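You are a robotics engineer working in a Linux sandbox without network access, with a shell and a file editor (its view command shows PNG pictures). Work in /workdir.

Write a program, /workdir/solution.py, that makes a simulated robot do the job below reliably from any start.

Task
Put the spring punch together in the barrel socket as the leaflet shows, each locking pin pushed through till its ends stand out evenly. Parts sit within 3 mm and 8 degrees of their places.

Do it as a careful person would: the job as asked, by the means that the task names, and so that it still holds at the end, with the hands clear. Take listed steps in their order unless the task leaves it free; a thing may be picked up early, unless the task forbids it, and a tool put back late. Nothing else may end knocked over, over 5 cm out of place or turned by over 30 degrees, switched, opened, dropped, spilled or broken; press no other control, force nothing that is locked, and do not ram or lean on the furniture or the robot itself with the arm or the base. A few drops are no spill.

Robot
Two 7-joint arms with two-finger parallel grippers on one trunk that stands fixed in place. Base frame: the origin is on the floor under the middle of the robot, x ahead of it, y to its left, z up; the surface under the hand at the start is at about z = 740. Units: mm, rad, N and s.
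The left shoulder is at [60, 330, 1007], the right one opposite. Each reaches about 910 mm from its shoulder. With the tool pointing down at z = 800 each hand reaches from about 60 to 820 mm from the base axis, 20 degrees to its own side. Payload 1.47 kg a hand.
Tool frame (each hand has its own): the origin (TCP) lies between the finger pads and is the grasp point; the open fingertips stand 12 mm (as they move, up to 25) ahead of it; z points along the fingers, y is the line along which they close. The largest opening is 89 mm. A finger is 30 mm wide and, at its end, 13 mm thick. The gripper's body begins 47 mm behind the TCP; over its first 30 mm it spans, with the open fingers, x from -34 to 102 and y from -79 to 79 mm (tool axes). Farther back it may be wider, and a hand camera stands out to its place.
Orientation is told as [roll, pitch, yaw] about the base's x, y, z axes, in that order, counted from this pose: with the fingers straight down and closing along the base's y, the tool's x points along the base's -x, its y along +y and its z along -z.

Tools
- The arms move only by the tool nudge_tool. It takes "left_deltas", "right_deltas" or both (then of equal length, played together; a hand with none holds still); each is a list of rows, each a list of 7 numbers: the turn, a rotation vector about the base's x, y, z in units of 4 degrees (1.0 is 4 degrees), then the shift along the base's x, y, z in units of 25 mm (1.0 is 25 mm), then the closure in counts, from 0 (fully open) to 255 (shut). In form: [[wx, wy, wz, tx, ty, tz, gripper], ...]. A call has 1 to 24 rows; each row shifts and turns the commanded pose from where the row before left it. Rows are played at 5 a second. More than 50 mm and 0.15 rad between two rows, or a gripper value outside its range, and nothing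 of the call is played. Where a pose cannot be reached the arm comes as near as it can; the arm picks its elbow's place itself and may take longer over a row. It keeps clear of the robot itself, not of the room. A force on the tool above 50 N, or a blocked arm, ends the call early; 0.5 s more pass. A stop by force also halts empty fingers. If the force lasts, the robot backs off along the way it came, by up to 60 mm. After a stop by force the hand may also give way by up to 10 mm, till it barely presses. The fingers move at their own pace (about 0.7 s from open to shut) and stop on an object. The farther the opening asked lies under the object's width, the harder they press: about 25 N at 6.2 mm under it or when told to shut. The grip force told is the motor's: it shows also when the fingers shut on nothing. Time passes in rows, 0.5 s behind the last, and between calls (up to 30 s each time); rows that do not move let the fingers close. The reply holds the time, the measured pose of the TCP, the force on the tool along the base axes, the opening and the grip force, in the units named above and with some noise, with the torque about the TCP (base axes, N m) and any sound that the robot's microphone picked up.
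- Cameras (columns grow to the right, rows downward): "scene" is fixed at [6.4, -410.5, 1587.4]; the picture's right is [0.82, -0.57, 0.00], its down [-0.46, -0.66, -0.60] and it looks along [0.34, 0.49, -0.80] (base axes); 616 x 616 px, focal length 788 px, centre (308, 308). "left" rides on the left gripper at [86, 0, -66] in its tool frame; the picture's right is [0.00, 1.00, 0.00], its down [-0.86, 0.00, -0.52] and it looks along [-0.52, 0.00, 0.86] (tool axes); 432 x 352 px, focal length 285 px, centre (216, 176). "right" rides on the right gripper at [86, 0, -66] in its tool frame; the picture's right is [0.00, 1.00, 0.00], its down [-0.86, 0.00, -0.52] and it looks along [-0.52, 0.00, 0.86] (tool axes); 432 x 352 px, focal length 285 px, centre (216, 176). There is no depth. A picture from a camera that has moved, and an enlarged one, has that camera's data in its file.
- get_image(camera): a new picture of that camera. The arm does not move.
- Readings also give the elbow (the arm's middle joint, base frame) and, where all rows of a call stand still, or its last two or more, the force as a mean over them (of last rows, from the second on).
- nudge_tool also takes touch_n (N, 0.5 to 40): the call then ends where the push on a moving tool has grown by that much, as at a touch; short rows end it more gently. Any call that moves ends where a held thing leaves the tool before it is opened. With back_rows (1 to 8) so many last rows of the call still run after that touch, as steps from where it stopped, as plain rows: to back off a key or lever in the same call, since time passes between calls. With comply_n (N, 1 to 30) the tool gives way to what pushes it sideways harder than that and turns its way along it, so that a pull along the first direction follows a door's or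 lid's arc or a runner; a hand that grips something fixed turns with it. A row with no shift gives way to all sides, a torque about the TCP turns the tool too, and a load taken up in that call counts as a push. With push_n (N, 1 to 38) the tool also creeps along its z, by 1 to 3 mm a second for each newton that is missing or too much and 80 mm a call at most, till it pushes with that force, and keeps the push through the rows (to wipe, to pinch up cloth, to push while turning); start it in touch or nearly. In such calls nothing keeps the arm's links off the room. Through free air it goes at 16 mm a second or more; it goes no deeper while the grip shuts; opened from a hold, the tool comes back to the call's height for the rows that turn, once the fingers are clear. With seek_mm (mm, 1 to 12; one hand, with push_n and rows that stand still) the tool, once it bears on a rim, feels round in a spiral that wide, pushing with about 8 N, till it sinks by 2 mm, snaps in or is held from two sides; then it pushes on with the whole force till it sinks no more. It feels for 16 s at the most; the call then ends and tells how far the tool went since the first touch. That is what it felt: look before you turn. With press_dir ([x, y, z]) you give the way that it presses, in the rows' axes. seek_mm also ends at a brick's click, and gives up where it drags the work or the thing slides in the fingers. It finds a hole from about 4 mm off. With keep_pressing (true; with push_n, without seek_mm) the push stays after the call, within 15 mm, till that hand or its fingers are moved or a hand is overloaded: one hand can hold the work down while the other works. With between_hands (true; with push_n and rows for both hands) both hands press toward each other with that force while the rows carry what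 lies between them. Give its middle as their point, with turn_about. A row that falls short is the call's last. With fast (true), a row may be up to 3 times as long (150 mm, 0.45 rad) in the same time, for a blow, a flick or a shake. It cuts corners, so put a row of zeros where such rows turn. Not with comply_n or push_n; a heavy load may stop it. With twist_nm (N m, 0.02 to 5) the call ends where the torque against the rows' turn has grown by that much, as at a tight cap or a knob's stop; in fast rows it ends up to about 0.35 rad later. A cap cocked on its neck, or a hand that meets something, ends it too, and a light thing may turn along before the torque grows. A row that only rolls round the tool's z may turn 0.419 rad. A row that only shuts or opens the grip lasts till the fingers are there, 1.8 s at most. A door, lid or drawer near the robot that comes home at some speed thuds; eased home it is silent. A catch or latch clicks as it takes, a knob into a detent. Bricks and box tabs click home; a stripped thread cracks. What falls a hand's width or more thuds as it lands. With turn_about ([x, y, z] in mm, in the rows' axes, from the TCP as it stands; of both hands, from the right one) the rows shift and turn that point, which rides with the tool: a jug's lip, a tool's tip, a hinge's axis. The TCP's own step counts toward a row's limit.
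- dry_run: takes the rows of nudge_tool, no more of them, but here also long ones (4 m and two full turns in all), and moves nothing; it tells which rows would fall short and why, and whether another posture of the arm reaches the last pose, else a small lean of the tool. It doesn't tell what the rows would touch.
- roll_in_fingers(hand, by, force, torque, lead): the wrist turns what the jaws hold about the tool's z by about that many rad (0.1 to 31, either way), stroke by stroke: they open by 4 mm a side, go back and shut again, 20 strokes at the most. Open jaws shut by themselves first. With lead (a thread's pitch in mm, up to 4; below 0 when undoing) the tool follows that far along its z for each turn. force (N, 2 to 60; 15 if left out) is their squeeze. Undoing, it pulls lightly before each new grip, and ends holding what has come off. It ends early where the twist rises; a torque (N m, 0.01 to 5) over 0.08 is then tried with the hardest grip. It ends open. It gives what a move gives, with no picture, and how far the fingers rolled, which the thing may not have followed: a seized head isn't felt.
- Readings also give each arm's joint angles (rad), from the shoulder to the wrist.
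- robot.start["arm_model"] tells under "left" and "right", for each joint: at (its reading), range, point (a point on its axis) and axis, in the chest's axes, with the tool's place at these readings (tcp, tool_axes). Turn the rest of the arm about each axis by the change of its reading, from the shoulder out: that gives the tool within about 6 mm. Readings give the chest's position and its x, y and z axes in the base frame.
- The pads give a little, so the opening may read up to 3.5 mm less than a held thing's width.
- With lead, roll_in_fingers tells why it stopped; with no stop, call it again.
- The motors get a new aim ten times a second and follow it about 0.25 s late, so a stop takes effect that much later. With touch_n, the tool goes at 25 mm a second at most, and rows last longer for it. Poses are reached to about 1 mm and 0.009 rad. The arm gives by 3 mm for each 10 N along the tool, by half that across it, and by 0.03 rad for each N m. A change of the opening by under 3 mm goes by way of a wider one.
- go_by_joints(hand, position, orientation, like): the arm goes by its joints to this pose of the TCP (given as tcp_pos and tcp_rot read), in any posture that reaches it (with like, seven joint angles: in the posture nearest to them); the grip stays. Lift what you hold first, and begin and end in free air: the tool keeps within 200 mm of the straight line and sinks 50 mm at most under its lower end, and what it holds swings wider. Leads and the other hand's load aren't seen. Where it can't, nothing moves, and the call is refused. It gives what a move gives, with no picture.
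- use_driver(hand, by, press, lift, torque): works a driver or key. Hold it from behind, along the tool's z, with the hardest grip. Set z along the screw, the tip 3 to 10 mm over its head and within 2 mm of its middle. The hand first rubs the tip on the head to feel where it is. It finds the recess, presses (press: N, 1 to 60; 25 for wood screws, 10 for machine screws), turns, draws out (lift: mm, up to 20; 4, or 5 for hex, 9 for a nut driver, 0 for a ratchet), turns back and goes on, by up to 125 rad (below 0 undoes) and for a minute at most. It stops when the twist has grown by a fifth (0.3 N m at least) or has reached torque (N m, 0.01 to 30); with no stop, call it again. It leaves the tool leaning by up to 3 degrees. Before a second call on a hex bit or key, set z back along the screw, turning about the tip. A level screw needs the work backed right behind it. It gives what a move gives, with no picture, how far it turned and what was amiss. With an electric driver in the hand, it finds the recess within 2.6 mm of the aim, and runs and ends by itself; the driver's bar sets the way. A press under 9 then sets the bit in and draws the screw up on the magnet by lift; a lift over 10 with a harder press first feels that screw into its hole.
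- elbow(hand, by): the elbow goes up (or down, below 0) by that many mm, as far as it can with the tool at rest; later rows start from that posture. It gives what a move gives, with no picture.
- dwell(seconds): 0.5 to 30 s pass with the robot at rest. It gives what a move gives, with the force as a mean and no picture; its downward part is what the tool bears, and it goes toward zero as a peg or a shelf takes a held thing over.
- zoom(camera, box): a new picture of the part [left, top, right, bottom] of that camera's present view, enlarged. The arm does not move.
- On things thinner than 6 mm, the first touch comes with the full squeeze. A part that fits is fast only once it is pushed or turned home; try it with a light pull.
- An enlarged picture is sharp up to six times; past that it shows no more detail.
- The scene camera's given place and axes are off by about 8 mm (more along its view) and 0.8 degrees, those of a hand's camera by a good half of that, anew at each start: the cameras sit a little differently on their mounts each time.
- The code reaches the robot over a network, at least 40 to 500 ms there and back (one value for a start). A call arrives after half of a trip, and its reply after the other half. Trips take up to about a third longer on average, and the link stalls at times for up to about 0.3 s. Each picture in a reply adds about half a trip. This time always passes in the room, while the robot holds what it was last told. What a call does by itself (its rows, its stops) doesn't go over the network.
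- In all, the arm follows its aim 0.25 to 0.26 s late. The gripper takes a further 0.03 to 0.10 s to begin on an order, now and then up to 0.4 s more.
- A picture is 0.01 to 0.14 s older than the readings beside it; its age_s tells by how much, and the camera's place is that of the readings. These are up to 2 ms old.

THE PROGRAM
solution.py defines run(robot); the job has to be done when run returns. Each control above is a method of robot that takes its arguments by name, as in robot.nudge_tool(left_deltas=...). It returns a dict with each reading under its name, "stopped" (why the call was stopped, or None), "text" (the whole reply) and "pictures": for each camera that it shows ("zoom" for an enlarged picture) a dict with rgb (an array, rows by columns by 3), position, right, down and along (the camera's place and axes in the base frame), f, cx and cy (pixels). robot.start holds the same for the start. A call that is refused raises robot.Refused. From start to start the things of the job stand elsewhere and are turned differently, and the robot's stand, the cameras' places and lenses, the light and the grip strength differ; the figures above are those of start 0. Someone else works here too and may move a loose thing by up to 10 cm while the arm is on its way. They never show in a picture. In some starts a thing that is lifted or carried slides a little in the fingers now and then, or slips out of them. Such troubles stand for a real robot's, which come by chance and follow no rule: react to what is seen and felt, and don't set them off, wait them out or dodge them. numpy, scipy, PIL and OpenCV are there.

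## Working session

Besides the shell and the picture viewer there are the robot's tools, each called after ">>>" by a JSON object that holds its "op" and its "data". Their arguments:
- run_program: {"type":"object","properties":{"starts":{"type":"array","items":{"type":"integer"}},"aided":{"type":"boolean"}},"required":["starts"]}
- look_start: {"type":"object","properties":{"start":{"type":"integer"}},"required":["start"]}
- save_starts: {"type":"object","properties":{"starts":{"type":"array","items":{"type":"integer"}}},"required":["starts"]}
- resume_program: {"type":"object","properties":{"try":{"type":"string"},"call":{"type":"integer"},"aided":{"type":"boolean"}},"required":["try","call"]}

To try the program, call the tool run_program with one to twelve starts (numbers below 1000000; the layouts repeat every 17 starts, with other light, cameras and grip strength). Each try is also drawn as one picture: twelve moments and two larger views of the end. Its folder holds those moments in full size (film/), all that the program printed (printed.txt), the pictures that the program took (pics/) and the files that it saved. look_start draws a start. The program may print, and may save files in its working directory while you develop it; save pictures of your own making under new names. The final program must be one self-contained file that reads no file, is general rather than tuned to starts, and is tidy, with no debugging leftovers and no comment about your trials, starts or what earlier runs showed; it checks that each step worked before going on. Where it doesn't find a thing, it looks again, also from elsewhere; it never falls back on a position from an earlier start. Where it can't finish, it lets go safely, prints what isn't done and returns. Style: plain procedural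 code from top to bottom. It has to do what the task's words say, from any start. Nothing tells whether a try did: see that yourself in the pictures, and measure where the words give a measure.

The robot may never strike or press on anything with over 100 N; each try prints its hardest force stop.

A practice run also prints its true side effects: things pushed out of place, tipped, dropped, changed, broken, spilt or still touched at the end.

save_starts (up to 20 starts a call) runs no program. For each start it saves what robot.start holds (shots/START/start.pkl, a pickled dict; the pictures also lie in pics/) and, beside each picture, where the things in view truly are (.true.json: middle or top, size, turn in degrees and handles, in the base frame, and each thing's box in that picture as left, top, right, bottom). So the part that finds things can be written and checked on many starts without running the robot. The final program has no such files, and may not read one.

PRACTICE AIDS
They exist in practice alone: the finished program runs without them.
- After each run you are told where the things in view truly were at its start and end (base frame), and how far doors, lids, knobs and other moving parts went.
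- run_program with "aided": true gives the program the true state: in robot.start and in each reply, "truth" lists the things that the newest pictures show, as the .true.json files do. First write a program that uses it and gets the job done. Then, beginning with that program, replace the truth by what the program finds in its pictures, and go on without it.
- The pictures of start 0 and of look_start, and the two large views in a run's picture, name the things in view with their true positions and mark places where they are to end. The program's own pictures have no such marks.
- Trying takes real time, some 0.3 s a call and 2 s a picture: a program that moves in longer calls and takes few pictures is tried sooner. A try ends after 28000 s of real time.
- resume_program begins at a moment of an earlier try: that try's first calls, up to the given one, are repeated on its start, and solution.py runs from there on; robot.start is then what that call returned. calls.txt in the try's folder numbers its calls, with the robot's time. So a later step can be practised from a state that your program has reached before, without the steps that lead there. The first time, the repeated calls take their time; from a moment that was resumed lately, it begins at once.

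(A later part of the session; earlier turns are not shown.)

```bash
cd /workdir; cat src/e_act.py
```

```text
# ---------------------------------------------------------------- taking hold

# How far from its top a part is gripped where it stands, and where it lies; how much of a pin is gripped.
GRIP_DEPTH = {"barrel": 36, "return spring": 14, "plunger": 36, "outer spring": 30, "collar": 7}
LYING_GRIP = {"barrel": 36, "return spring": 7, "plunger": 48, "outer spring": 13, "collar": 4}
PIN_BITE = 8.0
YAWS = np.arange(24) * np.pi / 12


def in_tool(part, place, axes):
    return moved(part, axes.T, -place @ axes)


def in_room(hand):
    """Where the part in this hand is now."""
    place, axes = pose_now(hand)
    return moved(cell.held[hand], axes, place)


def height_of(part):
    return part_points(part)[:, 2].max()


def ways_up(part):
    """The part as it is and, where both its ends are alike, turned end for end."""
    return [part] if part.kind in DRILLED else [part, new_part(part.kind, part.middle, -part.axis)]


def corner_grip(point, height, yaw, pitch):
    """A pitched grip that holds a point so high over the ground with the lowest corner of the pads."""
    axes = tool_axes(yaw, pitch)
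    corner = point - (height - 0.6) * Z + height * (1 / np.tan(pitch) - np.tan(pitch)) / 2 * heading(yaw)
    return corner - axes @ [-16, 0, 25], axes


def grips(part, to_fit):
    """Ways to take a part, to fit it or only to move it: the part as it is meant, TCP, tool axes and a cost."""
    radius, length = SIZE[part.kind]
    for way in ways_up(part):
        bearing = azimuth(way.axis)
        if way.axis[2] > 0.7 and part.kind != "pin":
            for pitch in (0.0, 0.3, 0.55, 0.85):
                for yaw in YAWS:
                    axes = tool_axes(yaw, pitch)
                    place = top_of(way) - GRIP_DEPTH[part.kind] * Z - 25 * axes[:, 2]
                    if part.kind == "collar" and pitch:
                        place = corner_grip(top_of(way) - 4 * Z, 4, yaw, pitch)[0]
                    lean = turn(swing(Z, way.axis))
                    place, axes = top_of(way) + lean @ (place - top_of(way)), lean @ axes
                    askew = 0 if way.bore is None else way.bore @ axes[:, 1]
                    yield way, place, axes, 4 * pitch + 15 * abs(axes[2, 1]) + 12 * askew ** 2
        elif way.axis[2] > -0.7:
            if part.kind == "pin":
                axes = turn(swing(heading(bearing), way.axis)) @ tool_axes(bearing + np.pi)
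                yield way, way.middle - axes @ [16 + length / 2 - PIN_BITE, 0, 25.4 - radius], axes, 0.0
            else:
                for pitch in (0.8, 0.95, 0.6):
                    point = top_of(way) - LYING_GRIP[part.kind] * way.axis
                    yield way, *corner_grip(point, radius - 0.7, bearing, pitch), 5 * abs(pitch - 0.8)
            if not to_fit:
                for along in {"plunger": (18,), "pin": (0, 14)}.get(part.kind, (0,)):
                    point = way.middle + along * way.axis
                    for yaw in (bearing, bearing + np.pi):
                        yield way, point + (25.6 - radius) * Z, tool_axes(yaw), 0.5
                        for pitch in (0.45, 0.8, 1.0):
                            yield way, *corner_grip(point, radius, yaw, pitch), 1 + 2 * pitch


def opening_for(part):
    return 2 * SIZE[part.kind][0] + (9 if part.kind == "pin" else 14)


def grip_room(hand, part, place, axes):
    """The least clearance of a grip, where the fingers may come close to what the part rests on."""
    others = obstacles([part])
    fingers = place + finger_points(opening_for(part)) @ axes.T
    fingers = fingers[fingers[:, 2] > part_points(part)[:, 2].min() + 3]
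    return min(room_at(hand, place, axes, obstacles()) - 3, gap(fingers + 3 * Z, others))


def choose_grip(parts, hands, goals):
    """The best part, hand and grip with which one of the goals, if any are given, can be reached; or None."""
    options = [(cost + strain(hand, place, axes), part, way, hand, place, axes)
               for part in parts for way, place, axes, cost in grips(part, goals is not None) for hand in hands]
    best, least = None, np.inf
    for cost, part, way, hand, place, axes in sorted(options, key=lambda option: option[0]):
        if cost >= least:
            break
        room = grip_room(hand, part, place, axes)
        cost += max(0, 9 - room) ** 2 / 6
        if room < 0.5 or cost >= least or room_at(hand, place + 70 * Z, axes, obstacles()) < 3:
            continue
        if goals is None or choose_goal(hand, goals(in_tool(way, place, axes)), [part]) is not None:
            best, least = Record(part=part, way=way, hand=hand, place=place, axes=axes), cost
    return best


def choose_goal(hand, goals, without=(), routed=False):
    """The least awkward goal (TCP, tool axes, way in, cost) that is in reach and clear, or None."""
    solids, others = obstacles(without), obstacles([*without, *cell.fitted])
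    best, least = None, np.inf
    for cost, place, axes, way in sorted(((cost + strain(hand, place, axes), place, axes, way)
                                          for place, axes, way, cost in goals), key=lambda option: option[0]):
        if cost >= least:
            break
        room = min(room_at(hand, place, axes, solids), room_at(hand, place - way, axes, solids),
                   gap(place + finger_points(36) @ axes.T + 2 * Z, others))
        cost += max(0, 12 - room) ** 2 / 12
        if room > 3 and cost < least and not (routed and find_route(hand, place - way, axes, 8) is None):
            best, least = (place, axes, way), cost
    return best


def go_before(hand, goals):
    """Take the hand to where the way into the best of these goals begins; gives that goal."""
    goal = choose_goal(hand, goals, routed=cell.held[hand] is not None)
    if goal is None:
        raise NoWay("the %s hand cannot get to its goal" % hand)
    place, axes, way = goal
    travel(hand, place - way, axes)
    settle(hand, place - way, axes, tolerance=1.5)
    cell.retreat[hand] = place - way
    return place, axes


def lies_on_another(part):
    return any(gap(part_points(other), part_solids(part)) < -1 for other in cell.loose
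               if other.middle[2] < part.middle[2])


def take(kind, goals):
    """Pick up a part of this kind so that it can be brought to one of its goals; gives the hand.

    A barrel that lies is first stood up, for its cross hole to be seen; a part that lies on another is laid flat."""
    for _ in range(4):
        parts = [part for part in cell.loose if part.kind == kind]
        if not parts:
            raise Setback("the %s is not to be seen" % kind)
        for part in parts:
            examine(part)
        upset = kind == "barrel" and not stands(parts[0])
        wanted = (lambda held: rest_poses(held, Z)) if upset else goals
        grip = choose_grip([part for part in parts if not lies_on_another(part)], HANDS, wanted)
        if grip is None:
            move_aside(parts, wanted)
            continue
        pick_up(grip, wanted)
        if not upset:
            return grip.hand
        put_down(grip.hand, Z, goals)
    raise Setback("no way to take the " + kind)


def move_aside(parts, goals):
    """Move one of these parts to where a grip that suits the goals is possible, or else what hems it in."""
    grip = choose_grip(parts, HANDS, None)
    if grip is None:
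        grip, goals = choose_grip(hindrances(parts), HANDS, None), None
    if grip is None:
        raise Setback("no way to take the " + parts[0].kind)
    examine(grip.part)
    pick_up(grip, None)
    put_down(grip.hand, in_room(grip.hand).axis, goals)


def hindrances(parts):
    """The loose parts without which one of these could be taken."""
    everything, found = cell.loose, []
    for other in everything:
        if other.kind not in ("plunger", "return spring", parts[0].kind):
            cell.loose = [part for part in everything if part is not other]
            found += [other] * (choose_grip(parts, HANDS, None) is not None)
    cell.loose = everything
    return found


def hemmed_in(part):
    """Whether the punch, once it stands in the socket, will keep the hands from this part."""
    cell.fitted = [new_part(kind, on_axis(level)) for kind, level in STEPS if kind != "pin"]
    grip = choose_grip([part], HANDS, goals_for(part.kind, SEATED[part.kind]))
    cramped = grip is None or grip_room(grip.hand, part, grip.place, grip.axes) < 3
    cell.fitted = []
    return cramped


def make_room():
    """Move away the small parts that lie too close to the socket."""
    if cell.attempt:
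        survey()
    for _ in range(5):
        parts = [part for part in cell.loose if part.kind in ("pin", "collar", "outer spring")
                 and np.linalg.norm(part.middle - cell.socket) < 110 and hemmed_in(part)]
        if not parts:
            return
        examine(parts[0])
        move_aside(parts[:1], goals_for(parts[0].kind, SEATED[parts[0].kind]))


def free_spots():
    """Places on the bench with room all round, the handiest first."""
    spots = cell.socket + [(x, y, 0) for x in np.arange(-100, 201, 30) for y in np.arange(-300, 301, 30)]
    spots = spots[inland(spots) >= 60]
    room = np.min([distance_to(solid, spots + level * Z) for solid in obstacles() for level in (5, 60, 140)], axis=0)
    room = np.minimum(room, np.linalg.norm(spots - cell.socket, axis=1) - 60)
    cost = np.linalg.norm(spots - [max(cell.socket[0], 420), 0, cell.bench], axis=1) - 6 * np.minimum(room, 80)
    return spots[np.argsort(cost)][:15]


def rest_poses(held, axis, spots=None):
    """Goals that set the held part down, upright or lying as this direction of its axis says."""
    upright = abs(axis[2]) > 0.7
    level = turn(swing(DOWN @ held.axis, Z if upright else heading(azimuth(DOWN @ held.axis)))) @ DOWN
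    height = SIZE[held.kind][1] / 2 if upright else SIZE[held.kind][0]
    return [(spot + height * Z - turn(yaw * Z) @ level @ held.middle, turn(yaw * Z) @ level, -30 * Z, 0.0)
            for spot in (free_spots()[:4] if spots is None else spots) for yaw in YAWS[::3]]


def put_down(hand, axis, goals):
    """Set the held part down on a free spot, from which it can be taken to one of the goals, if any are given."""
    held = cell.held[hand]
    for spot in free_spots():
        for option in sorted(rest_poses(held, axis, [spot]), key=lambda option: strain(hand, *option[:2])):
            part = moved(held, option[1], option[0])
            if choose_goal(hand, [option], routed=True) is None:
                continue
            if goals is None or choose_grip([part], HANDS, goals) is not None:
                set_down(hand, *go_before(hand, [option]))
                return
    raise Setback("no free spot for the " + held.kind)


def set_down(hand, place, axes):
    """Lower the hand to about this pose till the part is borne, and let go of it."""
    if not creep(hand, place + 8 * Z, axes, (place[2] + 8 - pose_now(hand)[0][2]) * Z, 25, 4):
        creep(hand, place - 6 * Z, axes, -14 * Z, 14, 1.5)
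    part = in_room(hand)
    cell.loose.append(grounded(part, 6))
    let_go(hand, max(height_of(part) + 50 - pose_now(hand)[0][2], 25) * Z)


def put_back(hand):
    """Set the held part down where it was taken or, if there is no way there, under the hand."""
    place, axes = cell.origin[hand]
    try:
        travel(hand, place + 65 * Z, axes, margin=4)
    except NoWay:
        place, axes = pose_now(hand)
        place = place - (part_points(in_room(hand))[:, 2].min() - cell.bench) * Z
    set_down(hand, place, axes)


def pick_up(grip, goals):
    """Look at the part once more from over the grip, take hold of it and lift it clear."""
    hand, part, kind = grip.hand, grip.part, grip.part.kind
    above = height_of(part) - grip.place[2] + 40
    set_opening(hand, max(opening_for(part), 40))
    travel(hand, grip.place + (above + 25) * Z, grip.axes, afresh=True)
    for _ in range(3):
        if np.linalg.norm(turn_vector(grip.axes @ cell.aim[hand][1].T)) > 0.2:
            travel(hand, grip.place + above * Z, grip.axes, margin=5)
        settle(hand, grip.place + above * Z, grip.axes, tolerance=3)
        last_look(hand, part)
        grip = choose_grip([part], [hand], goals)
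        if grip is None:
            raise Setback("no way to take the " + kind)
        if np.linalg.norm(turn_vector(grip.axes @ cell.aim[hand][1].T)) < 0.2:
            break
    set_opening(hand, opening_for(part))
    settle(hand, grip.place + above * Z, grip.axes, tolerance=1.2)
    cell.retreat[hand] = grip.place + above * Z
    flat = kind == "collar" or not stands(part)
    if not creep(hand, grip.place + 4 * Z, grip.axes, -(above - 4) * Z, 18, 6):
        creep(hand, grip.place - flat * 1.5 * Z, grip.axes, -4 * Z, 6, 1.5)
    if pose_now(hand)[0][2] > grip.place[2] + 2.5:
        raise Setback("the fingers came down on something at the " + kind)
    set_opening(hand, 0)
    if not has_grip(hand, kind):
        raise Setback("the fingers missed the " + kind)
    cell.origin[hand] = pose_now(hand)
    held = cell.held[hand] = in_tool(grip.way, *cell.origin[hand])
    held.middle[1] = held.axis[1] = 0
    held.sag = seeming_sag(hand) if is_tall(part) else None
    cell.loose = [other for other in cell.loose if other is not part]
    lift = max(cell.bench + 62 - part_points(part)[:, 2].min(), 20) if stands(part) and kind in IN_STAND else 20
    slide(hand, cell.aim[hand][0] + lift * Z, pace=8)
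    cell.retreat[hand] = None
    check_hold(hand)


def seeming_sag(hand):
    """How much lower than it should be the camera shows the top of the upright part in the hand.

    Higher edges count for more, since the hole and the groove under the top look much like it."""
    part = in_room(hand)
    view = take_view(hand, *aim_at(part))
    return max(np.arange(-6, 34.0), key=lambda sag: (1 - sag / 70) * mean_strength(
        part_outline(moved(part, np.eye(3), -sag * Z), view.place), view, 0.6))


def check_hold(hand):
    """Allow for it if an upright barrel or plunger has slid down between the fingers."""
    held = cell.held[hand]
    if held.sag is not None:
        slid = seeming_sag(hand) - held.sag
        if slid > 2:
            held.middle = held.middle - slid * held.axis


def let_go(hand, away):
    """Open the fingers a little and draw the hand back."""
    held, cell.held[hand] = cell.held[hand], None
    set_opening(hand, opening_for(held) - 2)
    slide(hand, cell.aim[hand][0] + away, pace=10)
```

```bash
cd /workdir; cat src/f_fit.py src/g_run.py
```

```text
# ---------------------------------------------------------------- fitting the upright parts

# The height over the bench of a part's middle where it meets the rim of what takes it.
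MEETS = {"barrel": 72.5, "return spring": 119, "plunger": 121, "outer spring": 177, "collar": 162}

# Where a part does not go in at once, it is tried at these offsets (mm, mm) and turns (rad).
TRIALS = ([(0, 0, 0)] + [(*(1.4 * heading(step * np.pi / 3))[:2], 0) for step in (0, 3, 1, 4, 2, 5)]
          + [(0, 0, 0.09), (0, 0, -0.09)]
          + [(*(2.6 * heading(step * np.pi / 3 + 0.5))[:2], 0.04 * (-1) ** step) for step in range(6)])


def on_axis(level):
    """The point of the punch's axis at this height over the bench, by the socket and the tops that were seen."""
    x, y, z = np.transpose([cell.socket] + [top_of(part) for part in cell.fitted if part.kind in DRILLED])
    return np.array([np.interp(cell.bench + level, z, x), np.interp(cell.bench + level, z, y), cell.bench + level])


def level_of(part):
    return part.middle[2] - cell.bench


def goals_for(kind, level):
    """What gives the goals of a held part of this kind whose place is at this height."""
    return (lambda held: pin_poses(held, level)) if kind == "pin" else seat_poses


def release_level(held):
    """Where a part is let go: in its place, but for the return spring, which the fingers cannot follow down."""
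    if held.kind != "return spring":
        return SEATED[held.kind]
    return 96 - max(((finger_points(10) - held.middle) @ held.axis).min(), -12)


def seat_poses(held):
    """Goals that hold a part upright over its place, with its cross hole, if known, along the plate."""
    level = release_level(held)
    way = (level - MEETS[held.kind] - 25 - POINT_LENGTH * (held.kind == "plunger")) * Z
    upright = turn(swing(DOWN @ held.axis, Z)) @ DOWN
    yaws = YAWS if held.bore is None else cell.line - azimuth(upright @ held.bore) + np.array([0, np.pi])
    return [(on_axis(level) - turn(yaw * Z) @ upright @ held.middle, turn(yaw * Z) @ upright, way, 0.0) for yaw in yaws]


def lower_in(hand, axes, mouth):
    """Lower the held part through this mouth till it touches something. True if it has gone in."""
    held = cell.held[hand]
    rim, seat = MEETS[held.kind], release_level(held)

    def place_at(level):
        return np.array([*mouth[:2], cell.bench + level]) - axes @ held.middle
    now = level_of(in_room(hand))
    settle(hand, place_at(now), axes, tolerance=1.5 if now > rim + 7 else 0.7)
    for level, stride, pace, force in ((rim + 3, 14, 4, 4), (rim - 5, 2.7, 1.3, 6), (seat + 3, 14, 3.5, 6),
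                                       (seat - 2, 5, 1.5, 3)):
        if creep(hand, place_at(level), axes, (level - now) * Z, stride, pace, force) if level < now else False:
            return level_of(in_room(hand)) < rim - min(15, SIZE[held.kind][1] + 1)
        if level > rim and now > rim + 7:
            settle(hand, place_at(level), axes, tolerance=0.7)
        now = min(now, level)
    return True


def fit_upright(part):
    """Fetch a part of this kind and lower it into this part's place."""
    hand = take(part.kind, seat_poses)
    axes = go_before(hand, seat_poses(cell.held[hand]))[1]
    check_hold(hand)
    mouth = on_axis(MEETS[part.kind])
    for x, y, spin in TRIALS:
        if lower_in(hand, turn(spin * Z) @ axes, mouth + [x, y, 0]):
            break
        slide(hand, cell.aim[hand][0] + 5 * Z, pace=5)
    else:
        raise Setback("the %s does not go in" % part.kind)
    cell.fitted.append(part)
    let_go(hand, max(max(map(height_of, cell.fitted)) + 55 - cell.aim[hand][0][2], 20) * Z)


def bore_light():
    """How light it is down the barrel, where the dark coils of the return spring are to lie."""
    view = look_round(on_axis(80), 60, [[tool_axes(yaw, CAMERA_LEAN) for yaw in YAWS[::6]]], 150)[0]
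    rings = np.array([arc_edge("light", on_axis(62), Z, X, radius)[1] for radius in (6, 7, 8)])
    return likeness(sample(view.tones, project(view, rings)), "light").mean()


def is_in_place(part):
    """Whether the cameras show this part in the punch; if so, its pose is corrected."""
    if part.kind == "pin":
        return find_pin(part)
    if part.kind == "return spring":
        return bore_light() < cell.empty_bore - 0.35
    views = close_views(part)
    found = refit(part, views, (1.5, 1.5, 2), (0, 0, 0), (5, 3, 1.5))
    if seen(found, views) < 0.12 or np.linalg.norm(found.middle - part.middle) > 4.5:
        return False
    if part.kind in DRILLED:
        part.middle = refit(part, views, (1.5, 1.5, 0), (0, 0, 0), (4, 2, 1.2)).middle
        part.bore = find_bore(part, views)
    return True


def confirm(part):
    if not is_in_place(part):
        raise Setback("the %s is not in its place" % part.kind)


def line_up(plunger):
    """Turn the plunger till its slot and its hole run along the socket's plate, as the barrel's holes do."""
    for _ in range(4):
        error = 0.5 if plunger.bore is None else wrap(azimuth(plunger.bore) - cell.line, np.pi)
        if abs(error) < 0.075:
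            return
        twist(plunger, -error)
        confirm(plunger)
    raise Setback("the plunger does not line up")


def hand_for(goals_of):
    """A hand that can reach one of the goals which this gives for it; best the one that is already out."""
    for hand in sorted(HANDS, key=is_parked):
        if choose_goal(hand, goals_of(hand)) is not None:
            return hand
    raise NoWay("neither hand gets to the punch")


def twist(part, angle):
    """Grip the top of a fitted part and turn it by this angle."""
    place = top_of(part) + 4 * Z

    def goals_of(hand):
        return [(place, tool_axes(yaw), -40 * Z, 0.0) for yaw in YAWS
                if all(room_at(hand, place, tool_axes(yaw + share * angle), obstacles()) > 8 for share in (0.5, 1))
                and abs(posture_for(hand, place, tool_axes(yaw + angle / 2))[6]) < 2.9 - abs(angle) / 2]
    hand = hand_for(goals_of)
    axes = go_before(hand, goals_of(hand))[1]
    set_opening(hand, opening_for(part))
    if creep(hand, place, axes, -40 * Z, 20, 8):
        raise Setback("the fingers came down on the " + part.kind)
    settle(hand, place, axes)
    # The joints' play is taken up before the fingers shut.
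    slide(hand, place, turn(np.sign(angle) * 0.02 * Z) @ axes)
    set_opening(hand, 0)
    cell.aim[hand] = place, axes = pose_now(hand)
    slide(hand, place, turn(angle * Z) @ axes)
    set_opening(hand, opening_for(part))
    slide(hand, place + 45 * Z, pace=10)


# ---------------------------------------------------------------- fitting the pins

# A pin that is being pushed lies so against the side of the shut fingertips.
PUSHER = new_part("pin", np.array([35.0, 0, 21]), X)


def is_lower(level):
    return level < SEATED["outer spring"]


def host_radius(level):
    """The radius of what the pin at this height goes through."""
    return SIZE["barrel" if is_lower(level) else "plunger"][0]


def pin_poses(held, level, signs=(1, -1)):
    """Goals that hold a pin in its place; at the lower pin the hand has to lean clear of the plunger."""
    goals = []
    for direction in np.outer(signs, heading(cell.line)):
        flat = tool_axes(azimuth(direction) + np.pi)
        for roll in (0.95, -0.95, 1.1, -1.1) if is_lower(level) else (0.0, 0.5, -0.5):
            axes = turn(roll * direction) @ turn(swing(flat @ held.axis, direction)) @ flat
            goals.append((on_axis(level) - axes @ held.middle, axes, 46 * direction, 2 * abs(roll)))
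    return goals


def fit_pin(pin):
    """Fetch a pin, feel it into the cross hole at this pin's place, let go and push it through."""
    level = level_of(pin)
    hand = take("pin", goals_for("pin", level))
    place, axes = go_before(hand, pin_poses(cell.held[hand], level))
    direction, radius = axes @ cell.held[hand].axis, host_radius(level)
    for across, up, _ in [trial for trial in TRIALS if trial[2] == 0 or trial[0] != 0]:
        offset = across * np.cross(Z, direction) + up * Z
        mouth = place + offset - (radius + SIZE["pin"][1] / 2) * direction
        settle(hand, mouth - 7 * direction, axes, tolerance=1.5)
        if not creep(hand, mouth - 2 * direction, axes, 5 * direction, 5, 2.5):
            settle(hand, mouth - 2 * direction, axes, tolerance=0.6)
            if not creep(hand, mouth + 7 * direction, axes, 9 * direction, 3, 1.0):
                creep(hand, mouth + (radius + 15) * direction, axes, (radius + 8) * direction, 6, 1.5, force=4)
        depth = (pose_now(hand)[0] - mouth) @ direction
        if depth > (2 * radius - 1.5 if is_lower(level) else 12):
            break
        slide(hand, cell.aim[hand][0] - (max(depth, 0) + 6) * direction, pace=4)
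    else:
        raise Setback("the pin does not go in")
    cell.fitted.append(pin)
    let_go(hand, -22 * direction)
    push_pin(hand, on_axis(level) + offset - axes @ PUSHER.middle, axes, direction)


def push_pin(hand, place, axes, direction):
    """Push a pin with the side of the shut fingertips till the hand is at this place, and draw back."""
    make_fist(hand)
    way = ((place - pose_now(hand)[0]) @ direction) * direction
    settle(hand, place - way, axes, tolerance=1.5)
    creep(hand, place, axes, way, 4, 1.5, force=8)
    slide(hand, cell.aim[hand][0] - 16 * direction, pace=8)


def stub_outlines(level, excess, eye):
    """For each end that shows of a pin that lies by excess off the middle: its two flanks and its end."""
    outlines = []
    for side in (1, -1):
        out, reach = side * heading(cell.line), SIZE["pin"][1] / 2 + side * excess - CHAMFER["pin"]
        if reach > host_radius(level) + 1.5:
            outlines.append(rod_outline("steel", on_axis(level) + reach * out,
                                        on_axis(level) + (host_radius(level) + 1) * out, 3, eye, True)[:3])
    return outlines


def find_pin(pin):
    """Whether a pin's ends show at its cross hole; if so, its middle is put where they tell."""
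    level = level_of(pin)
    views = look_round(on_axis(level), 95, [[tool_axes(cell.line + side)] for side in (-np.pi / 2, np.pi / 2)], 190)

    def strength(excess):
        return np.mean([sum(mean_strength(stub[2:], view, 0.5) for stub in stub_outlines(level, excess, view.place))
                        for view in views])
    excesses = np.arange(-24, 24.1, 0.25)
    strengths = np.array([strength(excess) for excess in excesses])
    best = excesses[strengths.argmax()]
    excess = excesses[(strengths > 0.9 * strengths.max()) & (abs(excesses - best) < 2)].mean()
    if support(lambda view: sum(stub_outlines(level, excess, view.place), []), views) < 0.1:
        return False
    pin.middle = on_axis(level) + excess * heading(cell.line)
    return True


def even_out(pin):
    """Push the end that stands out farther, till both stand out evenly."""
    level, overshoot = level_of(pin), 0.0
    for tolerance in (1.5, 1.5, 1.7, 2.0, 2.4):
        excess = (pin.middle - on_axis(level)) @ heading(cell.line)
        if abs(excess) < tolerance:
            return
        direction = -np.sign(excess) * heading(cell.line)
        goals = [(place, axes, (abs(excess) + 12) * direction, cost)
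                 for place, axes, _, cost in pin_poses(PUSHER, level, [-np.sign(excess)])]
        hand = hand_for(lambda hand: goals)
        make_fist(hand)
        place, axes = go_before(hand, goals)
        push_pin(hand, place - overshoot * direction, axes, direction)
        confirm(pin)
        overshoot = np.clip(overshoot + 0.7 * (pin.middle - on_axis(level)) @ direction, -3, 3)
    raise Setback("the pin does not stand out evenly")


# ---------------------------------------------------------------- the job

def begin(robot):
    start = robot.start
    cell.robot, cell.reading = robot, start
    cell.chest = np.array([0.0, 0.0, start["chest position"][2]])
    cell.model = {hand: {key: np.array(value, float) for key, value in start["arm_model"][hand].items()}
                  for hand in HANDS}
    cell.focal = {hand: start["pictures"][hand]["f"] for hand in HANDS}
    cell.aim = {hand: pose_now(hand) for hand in HANDS}
    cell.closure = dict.fromkeys(HANDS, 0.0)
    cell.held, cell.origin, cell.retreat = (dict.fromkeys(HANDS) for _ in range(3))
    cell.bench, cell.overviews, cell.attempt = 740.0, 0, 0
    cell.loose, cell.fitted, cell.missed = [], [], []
    cell.fixtures = {"robot": [rod(shoulder(hand) - 270 * Z, shoulder(hand) + 70 * Z, 70) for hand in HANDS]
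                     + [rod(np.array([-95.0, 0, 740]), np.array([-95.0, 0, 1600]), 40)],
                     "behind": [box([-395, 0, 1000], np.eye(3), (400, 2400, 2000))]}


def clear_hands():
    """Draw the hands back from whatever they were doing, put down what they hold, and park them."""
    rest(1.0)
    for hand in HANDS:
        cell.aim[hand] = pose_now(hand)
        if cell.held[hand] is not None and not has_grip(hand, cell.held[hand].kind):
            cell.held[hand] = None
        if cell.held[hand] is None and cell.closure[hand] == SHUT:
            set_opening(hand, grip_width(hand) + 10)
        if cell.retreat[hand] is not None:
            slide(hand, cell.retreat[hand], pace=6, touch_n=12)
        if cell.held[hand] is not None:
            put_back(hand)
        park(hand)


def do_step(number):
    """Do one of the leaflet's steps and check it; after a setback, first see how things stand."""
    kind, level = STEPS[number]
    del cell.fitted[number:]
    part = new_part(kind, on_axis(level), heading(cell.line) if kind == "pin" else Z)
    if cell.attempt:
        cell.fitted.append(part)
        if not is_in_place(part):
            cell.fitted.pop()
            survey()
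    if len(cell.fitted) == number:
        (fit_pin if kind == "pin" else fit_upright)(part)
        confirm(part)
    if kind == "barrel":
        cell.empty_bore = bore_light()
    elif kind == "plunger":
        line_up(part)
    elif kind == "pin":
        even_out(part)


def check_lower_pin():
    """See that the later steps have left the lower pin as it was."""
    pin = next(part for part in cell.fitted if part.kind == "pin")
    confirm(pin)
    even_out(pin)


def persist(task, *arguments):
    """Carry out a task, anew after each setback. True once it is done."""
    for cell.attempt in range(8):
        try:
            if cell.attempt:
                clear_hands()
            task(*arguments)
            return True
        except (Setback, cell.robot.Refused) as setback:
            print("Setback:", setback)
    return False


def run(robot):
    begin(robot)
    tasks = ([("park the hands", clear_hands), ("find the socket and the parts", get_bearings),
              ("make room round the socket", make_room)]
             + [("fit the %s (step %d)" % (kind, number + 1), do_step, number) for number, (kind, _) in enumerate(STEPS)]
             + [("check the lower pin", check_lower_pin)])
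    while tasks and persist(*tasks[0][1:]):
        tasks.pop(0)
    persist(clear_hands)
    print("Not done: " + "; ".join(task[0] for task in tasks) if tasks else "The punch is assembled.")
```

```bash
cd /workdir; cat src/z_dev.py; cat src/x_exp.py; ls dev; ls runs/026_start201/pics runs/026_start187/pics
```

```text
# ================================================================ DEV: records and comparisons with the truth
import pickle, time, traceback, sys
np.set_printoptions(precision=1, suppress=True, linewidth=200)
NAMES = {"drilled barrel": "barrel", "return spring": "return spring", "pointed plunger": "plunger",
         "locking pin": "pin", "outer spring": "outer spring", "brass collar": "collar"}
DEV = Record(n=0, truth=[], calls=0, log=None, scores=[], t0=time.process_time())
_G = globals()


def log(*a):
    if DEV.log is None: DEV.log = open("log.txt", "w")
    print("[%d t%.0f v%d]" % (DEV.calls, cell.reading["time_s"], DEV.n), *a, file=DEV.log, flush=True)


class Spy:
    def __init__(self, robot):
        self.r, self.start, self.Refused = robot, robot.start, robot.Refused
    def __getattr__(self, name):
        def call(**kw):
            r = getattr(self.r, name)(**kw)
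            DEV.calls += 1
            if r.get("truth") is not None: DEV.truth = r["truth"]
            if r.get("stopped") and "as much as was asked" not in r["stopped"]: log("   STOP", r["stopped"][:110])
            for l in r["text"].split("\n"):
                if any(w in l.lower() for w in ("sound", "heard", "thud", "click", "short")): log("   NOTE", l[:200])
            return r
        return call


def versus(part):
    c = [t for t in DEV.truth if NAMES.get(t["name"]) == part.kind]
    if not c: return "%s at %s (no truth)" % (part.kind, part.middle)
    t = min(c, key=lambda t: np.linalg.norm(part.middle - t["centre"]))
    s = "%s at %s err %s tilt %.0f/%s" % (part.kind, part.middle, part.middle - t["centre"], np.degrees(np.arccos(min(1, abs(part.axis[2])))), t["tilt"])
    if part.bore is not None: s += " bore err %.1f" % np.degrees(wrap(azimuth(part.bore) - np.radians(t["yaw"]), np.pi))
    if part.kind == "pin": s += " yaw err %.1f" % np.degrees(wrap(azimuth(part.axis) - np.radians(t["yaw"]), np.pi))
    elif not stands(part): s += " yaw err %.1f" % np.degrees(wrap(azimuth(part.axis) - np.radians(t["yaw"] - 90)))
    return s


def after(name):
    def deco(f):
        inner = _G[name]
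        def outer(*a, **k):
            try:
                r = inner(*a, **k)
            except Setback as e:
                if name in ("examine", "last_look"): log("  ", name, "FAILED", versus(a[-1]), DEV.scores[-1:], getattr(DEV, "ms", 0))
                raise
            f(r, *a, **k)
            return r
        _G[name] = outer
    return deco


@after("take_view")
def _(view, hand, target, width):
    DEV.n += 1
    f = sys._getframe(); names = []
    while f: names.append(f.f_code.co_name); f = f.f_back
    tag = next((n for n in names if n in ("overview", "examine", "last_look", "seeming_sag", "bore_light", "find_pin", "is_in_place", "get_bearings")), "view")
    d = {k: v for k, v in vars(view).items() if k not in ("tones", "hidden")}
    d["rgb"] = cv2.imencode(".png", view.rgb, [cv2.IMWRITE_PNG_COMPRESSION, 1])[1]
    d.update(tag=tag, truth=DEV.truth, held=cell.held[hand] and dict(vars(cell.held[hand])), call=DEV.calls, target=target,
             socket=getattr(cell, "socket", None), line=getattr(cell, "line", None), corner=cell.corner, mount=dict(cell.mount),
             fitted=[dict(vars(p)) for p in cell.fitted], loose=[dict(vars(p)) for p in cell.loose])
    pickle.dump(d, open("v%03d_%s.pkl" % (DEV.n, tag.replace("_", "")), "wb"))
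    if tag == "overview":
        DEV.all = getattr(DEV, "all", {}); DEV.all.update({(t["name"], tuple(t["centre"])): t for t in DEV.truth})


@after("support")
def _(r, *a, **k): DEV.scores = DEV.scores[-3:] + [round(float(r), 2)]
@after("mean_strength")
def _(r, *a, **k): DEV.ms = round(float(r), 2)
@after("seen")
def _(r, *a, **k): DEV.seen = round(float(r), 2)
@after("find_part")
def _(r, views, kind):
    DEV.truth = list(DEV.all.values())
    log("   stock", kind + " NONE" if r is None else versus(r), r and "%.2f" % seen(r, views))
@after("take_stock")
def _(r, views): log("  stock done", r, len(views), list(cell.fixtures), "cpu %.0f" % (time.process_time() - DEV.t0))
@after("survey")
def _(r): DEV.all = {}
@after("get_bearings")
def _(r): DEV.all = {}; dump()
@after("calibrate")
def _(r, views, give, reaches): log("  calibrate", len(views), "%.2f" % r, cell.socket, "%.2f" % np.degrees(cell.line), *[(m * [1, 1, 1, 1e3, 1e3, 1e3]) for m in cell.mount.values()])
@after("examine")
def _(r, part): log("   examine", versus(part), DEV.seen)
@after("last_look")
def _(r, hand, part): log("   last look", hand, versus(part), DEV.ms)
@after("seeming_sag")
def _(r, hand): log("   sag", r, versus(in_room(hand)))
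@after("pick_up")
def _(r, grip, goals): log("   picked", grip.hand, grip.part.kind, cell.held[grip.hand].middle, cell.held[grip.hand].axis * 57.3, "yaw %.0f" % np.degrees(yaw_and_tilt(pose_now(grip.hand)[1])[0]), "w", grip_width(grip.hand))
@after("set_down")
def _(r, hand, place, axes): log("   set down", cell.loose[-1].kind, cell.loose[-1].middle)
@after("creep")
def _(r, hand, place, *a, **k):
    if r: log("    touch", "short by", place - pose_now(hand)[0], cell.reading[hand + "_force"], cell.held[hand] and in_room(hand).middle)
@after("lower_in")
def _(r, hand, axes, mouth): log("   lower_in", r, mouth, in_room(hand).middle)
@after("bore_light")
def _(r): log("   bore light %.2f" % r)
@after("is_in_place")
def _(r, part): log("  in place", r, versus(part), DEV.seen, DEV.scores[-1:], "off axis", part.middle - on_axis(level_of(part)))
@after("twist")
def _(r, part, angle): log("   twisted %.0f" % np.degrees(angle))


def dump():
    pickle.dump({k: v for k, v in vars(cell).items() if k not in ("robot", "reading", "inland")}, open("cell_%03d.pkl" % DEV.calls, "wb"))


_persist = persist
def persist(task, *arguments):
    def wrapped(*a):
        log("==", task.__name__, *[STEPS[n][0] for n in a], "again" * bool(cell.attempt), "cpu %.0f" % (time.process_time() - DEV.t0))
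        dump()
        try:
            return task(*a)
        except Exception as e:
            log("SETBACK" if isinstance(e, Setback) else "ERROR " + traceback.format_exc(), e, "|", " < ".join(f.name for f in traceback.extract_tb(e.__traceback__)[::-1] if f.name not in ("outer", "wrapped")))
            dump()
            raise
    return _persist(wrapped, *arguments)


DROPS = {"barrel": .4, "return spring": .8, "plunger": .6, "pin": .25, "outer spring": .7, "collar": .5}
_play, _dropped = play, set()
def play(hand, poses, **options):
    """practice only: let parts fall on the way to the socket"""
    held = cell.held[hand]
    if DROPS and held is not None and sys._getframe(1).f_code.co_name == "travel" and len(poses) > 2 and sys._getframe(3).f_code.co_name.startswith("fit_") and len(cell.fitted) not in _dropped:
        _dropped.add(len(cell.fitted))
        rng = np.random.default_rng(int(cell.reading["time_s"] * 10))
        if rng.random() < DROPS[held.kind]:
            k = int(rng.uniform(0.0, 0.65) * len(poses)) + 1
            rows, (place, axes) = [], cell.aim[hand]
            for i, (p, A) in enumerate(poses[:k + 1]):
                rows.append([*(turn_vector(A @ axes.T) / np.radians(4)), *((p - place) / 25), 255 if i < k - 1 else (88.9 - 2 * SIZE[held.kind][0] - 8) / 0.35]); place, axes = p, A
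            for f in range(0, len(rows), 24): cell.reading = cell.robot.nudge_tool(**{hand + "_deltas": np.array(rows[f:f + 24]).tolist()})
            log("   DROP", held.kind, in_room(hand).middle)
            rest(1.5); cell.aim[hand] = pose_now(hand); cell.held[hand] = None; cell.closure[hand] = rows[-1][6]
            raise Setback("dropped on purpose: " + held.kind)
    return _play(hand, poses, **options)


_run = run
def run(robot):
    _run(Spy(robot))
    log("end", "cpu %.0f" % (time.process_time() - DEV.t0))


def run(robot):
    np.set_printoptions(precision=2, suppress=True, linewidth=200)
    begin(robot)
    clear_hands()
    hop(hand="right", place=np.array([450., -200, 1150]), yaw=2.0)
    for place, yaw in (([450., -120, 1150], 2.0), ([450., -120, 1150], 2.6), ([520., -60, 1200], 1.6)):
        slide("right", np.array(place), tool_axes(yaw, -1.0))
        robot.get_image(camera="right")
    print(cell.reading["text"])
base.py
bm.py
bmc.py
bore.py
cal1.py
cals.pkl
cals.py
cands.py
cands2.py
cands3.py
coilmap.py
e1.py
e10.py
e2.py
e3.py
e4.py
e5.py
e6.py
e7.py
e8.py
e9.py
ed.py
exam.py
exam2.py
exam3.py
fake.py
grid.py
hy.py
hy2.py
lay.py
lying.py
lying2.py
mont.py
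off.py
rec.py
sag.py
show.py
standfit.py
stock.py
surveys.py
vis0.py
where.py
runs/026_start187/pics:
000_left.json
000_left.png
000_right.json
000_right.png
000_scene.json
000_scene.png
010_right.json
010_right.png
013_right.json
013_right.png
015_right.json
015_right.png

runs/026_start201/pics:
000_left.json
000_left.png
000_right.json
000_right.png
000_scene.json
000_scene.png
010_right.json
010_right.png
012_right.json
012_right.png
015_right.json
015_right.png
```

```bash
cd /workdir; ./py - <<'E'
from PIL import Image
import glob
fs=sorted(glob.glob('runs/026_start201/pics/01*_right.png'))+sorted(glob.glob('runs/026_start187/pics/01*_right.png'))
W=Image.new('RGB',(432*3,352*2))
for i,f in enumerate(fs): W.paste(Image.open(f),((i%3)*432,(i//3)*352))
W.save('pics/fan.png')
E
grep -n "STOP\|SETBACK" runs/025_start*/log.txt | grep -v "dropped on" | cut -c1-260
```

```text
runs/025_start187/log.txt:44:[197 t408 v52] SETBACK no way to take the barrel | move_aside < take < fit_upright < do_step
runs/025_start187/log.txt:56:[263 t555 v70] SETBACK no way to take the barrel | move_aside < take < fit_upright < do_step
runs/025_start187/log.txt:68:[330 t715 v88] SETBACK no way to take the barrel | move_aside < take < fit_upright < do_step
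runs/025_start187/log.txt:80:[396 t859 v106] SETBACK no way to take the barrel | move_aside < take < fit_upright < do_step
runs/025_start187/log.txt:92:[462 t1014 v124] SETBACK no way to take the barrel | move_aside < take < fit_upright < do_step
runs/025_start187/log.txt:104:[526 t1153 v142] SETBACK the barrel is not where it seemed to be | examine < take < fit_upright < do_step
runs/025_start187/log.txt:116:[592 t1299 v160] SETBACK the barrel is not where it seemed to be | examine < take < fit_upright < do_step
runs/025_start188/log.txt:54:[256 t422 v57] SETBACK the fingers came down on something at the barrel | pick_up < move_aside < take < fit_upright < do_step
runs/025_start188/log.txt:66:[322 t535 v75] SETBACK the barrel's cross hole is not to be seen | examine < take < fit_upright < do_step
runs/025_start188/log.txt:78:[386 t650 v93] SETBACK the barrel is not where it seemed to be | examine < take < fit_upright < do_step
runs/025_start188/log.txt:90:[451 t774 v111] SETBACK the barrel's cross hole is not to be seen | examine < take < fit_upright < do_step
runs/025_start188/log.txt:93:[477 t817 v117]    STOP stopped in row 6 (left hand): the arm was blocked; the commanded pose is now the measured one
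runs/025_start188/log.txt:94:[477 t820 v117] SETBACK stopped in row 6 (left hand): the arm was blocked; the commanded pose is now the measured one | play < play < travel < look < overview < survey < do_step
runs/025_start188/log.txt:109:[561 t962 v136] SETBACK the fingers came down on something at the barrel | pick_up < move_aside < take < fit_upright < do_step
runs/025_start188/log.txt:121:[628 t1074 v154] SETBACK the barrel's cross hole is not to be seen | examine < take < fit_upright < do_step
runs/025_start189/log.txt:92:[506 t966 v99] SETBACK the fingers came down on something at the outer spring | pick_up < move_aside < take < fit_upright < do_step
runs/025_start189/log.txt:105:[598 t1146 v121] SETBACK the fingers came down on something at the outer spring | pick_up < move_aside < take < fit_upright < do_step
runs/025_start189/log.txt:118:[689 t1330 v143] SETBACK the fingers came down on something at the outer spring | pick_up < move_aside < take < fit_upright < do_step
runs/025_start189/log.txt:132:[784 t1521 v166] SETBACK the fingers came down on something at the outer spring | pick_up < move_aside < take < fit_upright < do_step
runs/025_start189/log.txt:145:[878 t1714 v188] SETBACK the fingers came down on something at the outer spring | pick_up < move_aside < take < fit_upright < do_step
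runs/025_start189/log.txt:158:[971 t1910 v210] SETBACK the fingers came down on something at the outer spring | pick_up < move_aside < take < fit_upright < do_step
runs/025_start189/log.txt:170:[1055 t2079 v232] SETBACK the outer spring is no longer where it was | last_look < pick_up < move_aside < take < fit_upright < do_step
runs/025_start190/log.txt:49:[262 t477 v50]    STOP stopped in row 7 (right hand): the held thing left the tool; the commanded pose is now the measured one
runs/025_start190/log.txt:50:[262 t481 v50] SETBACK the plunger slipped out of the fingers | play < play < slide < pick_up < take < fit_upright < do_step
runs/025_start190/log.txt:97:[622 t1154 v120] SETBACK the outer spring is not where it seemed to be | examine < take < fit_upright < do_step
runs/025_start190/log.txt:108:[719 t1326 v147] SETBACK the outer spring is not to be seen | take < fit_upright < do_step
runs/025_start190/log.txt:119:[816 t1521 v174] SETBACK the outer spring is not to be seen | take < fit_upright < do_step
runs/025_start190/log.txt:126:[884 t1687 v192]    STOP stopped in row 5 (left hand): the arm was blocked; the commanded pose is now the measured one
runs/025_start190/log.txt:127:[884 t1690 v192] SETBACK stopped in row 5 (left hand): the arm was blocked; the commanded pose is now the measured one | play < play < travel < look < overview < survey < do_step
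runs/025_start190/log.txt:135:[948 t1815 v210] SETBACK the outer spring is not where it seemed to be | examine < take < fit_upright < do_step
runs/025_start191/log.txt:27:[106 t198 v30] SETBACK the barrel's cross hole is not to be seen | examine < take < fit_upright < do_step
runs/025_start191/log.txt:105:[580 t882 v124] SETBACK no way to take the plunger | move_aside < take < fit_upright < do_step
runs/025_start191/log.txt:115:[644 t983 v142] SETBACK no way to take the plunger | move_aside < take < fit_upright < do_step
runs/025_start191/log.txt:125:[715 t1110 v160] SETBACK no way to take the plunger | move_aside < take < fit_upright < do_step
runs/025_start191/log.txt:135:[775 t1209 v176] SETBACK no way to take the plunger | move_aside < take < fit_upright < do_step
runs/025_start191/log.txt:138:[803 t1250 v182]    STOP stopped in row 5 (left hand): the arm was blocked; the commanded pose is now the measured one
runs/025_start191/log.txt:139:[803 t1251 v182] SETBACK stopped in row 5 (left hand): the arm was blocked; the commanded pose is now the measured one | play < play < travel < look < overview < survey < do_step
runs/025_start191/log.txt:149:[870 t1355 v200] SETBACK no way to take the plunger | move_aside < take < fit_upright < do_step
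runs/025_start191/log.txt:159:[937 t1475 v218] SETBACK no way to take the plunger | move_aside < take < fit_upright < do_step
runs/025_start193/log.txt:90:[469 t740 v87] SETBACK the pin is no longer where it was | last_look < pick_up < take < fit_pin < do_step
runs/025_start195/log.txt:122:[766 t1088 v139] SETBACK the pin is no longer where it was | last_look < pick_up < take < fit_pin < do_step
runs/025_start195/log.txt:138:[880 t1254 v161]    STOP stopped in row 7 (left hand): the held thing left the tool; the commanded pose is now the measured one
runs/025_start195/log.txt:139:[880 t1256 v161] SETBACK the pin slipped out of the fingers | play < play < travel < go_before < fit_pin < do_step
runs/025_start196/log.txt:71:[347 t553 v81] SETBACK the return spring is not where it seemed to be | examine < take < fit_upright < do_step
runs/025_start196/log.txt:84:[422 t679 v98] SETBACK the fingers missed the return spring | pick_up < take < fit_upright < do_step
runs/025_start196/log.txt:97:[501 t812 v115] SETBACK the fingers missed the return spring | pick_up < take < fit_upright < do_step
runs/025_start196/log.txt:110:[579 t943 v132] SETBACK the fingers missed the return spring | pick_up < take < fit_upright < do_step
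runs/025_start196/log.txt:123:[660 t1082 v149] SETBACK the fingers missed the return spring | pick_up < take < fit_upright < do_step
runs/025_start196/log.txt:136:[736 t1213 v166] SETBACK the fingers missed the return spring | pick_up < take < fit_upright < do_step
runs/025_start196/log.txt:148:[797 t1322 v182] SETBACK the return spring is not where it seemed to be | examine < take < fit_upright < do_step
runs/025_start199/log.txt:87:[536 t748 v90] SETBACK the outer spring slipped out of the fingers | play < play < travel < go_before < fit_upright < do_step
runs/025_start201/log.txt:66:[383 t644 v82] SETBACK no way to take the plunger | move_aside < take < fit_upright < do_step
runs/025_start201/log.txt:76:[437 t722 v97] SETBACK neither camera gets a view | look_round < close_views < examine < take < fit_upright < do_step
runs/025_start201/log.txt:86:[493 t848 v113] SETBACK no way to take the plunger | move_aside < take < fit_upright < do_step
runs/025_start201/log.txt:96:[549 t952 v129] SETBACK no way to take the plunger | move_aside < take < fit_upright < do_step
runs/025_start201/log.txt:106:[602 t1033 v144] SETBACK neither camera gets a view | look_round < close_views < examine < take < fit_upright < do_step
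runs/025_start201/log.txt:162:[1071 t1824 v231] SETBACK the outer spring is not to be seen | take < fit_upright < do_step
runs/025_start201/log.txt:173:[1165 t2000 v258] SETBACK the outer spring is not to be seen | take < fit_upright < do_step
runs/025_start201/log.txt:184:[1259 t2174 v285] SETBACK the outer spring is not to be seen | take < fit_upright < do_step
runs/025_start201/log.txt:192:[1320 t2303 v303] SETBACK the outer spring is not where it seemed to be | examine < take < fit_upright < do_step
runs/025_start201/log.txt:203:[1414 t2444 v330] SETBACK the outer spring is not to be seen | take < fit_upright < do_step
runs/025_start201/log.txt:214:[1508 t2605 v357] SETBACK the outer spring is not to be seen | take < fit_upright < do_step
runs/025_start201/log.txt:217:[1538 t2674 v365]    STOP stopped in row 4 (left hand): the arm was blocked (forearm on something outside); the commanded pose is now th
runs/025_start201/log.txt:218:[1538 t2677 v365] SETBACK stopped in row 4 (left hand): the arm was blocked (forearm on something outside); the commanded pose is now the measured one | play < play < travel < look < overview < survey < do_step
```

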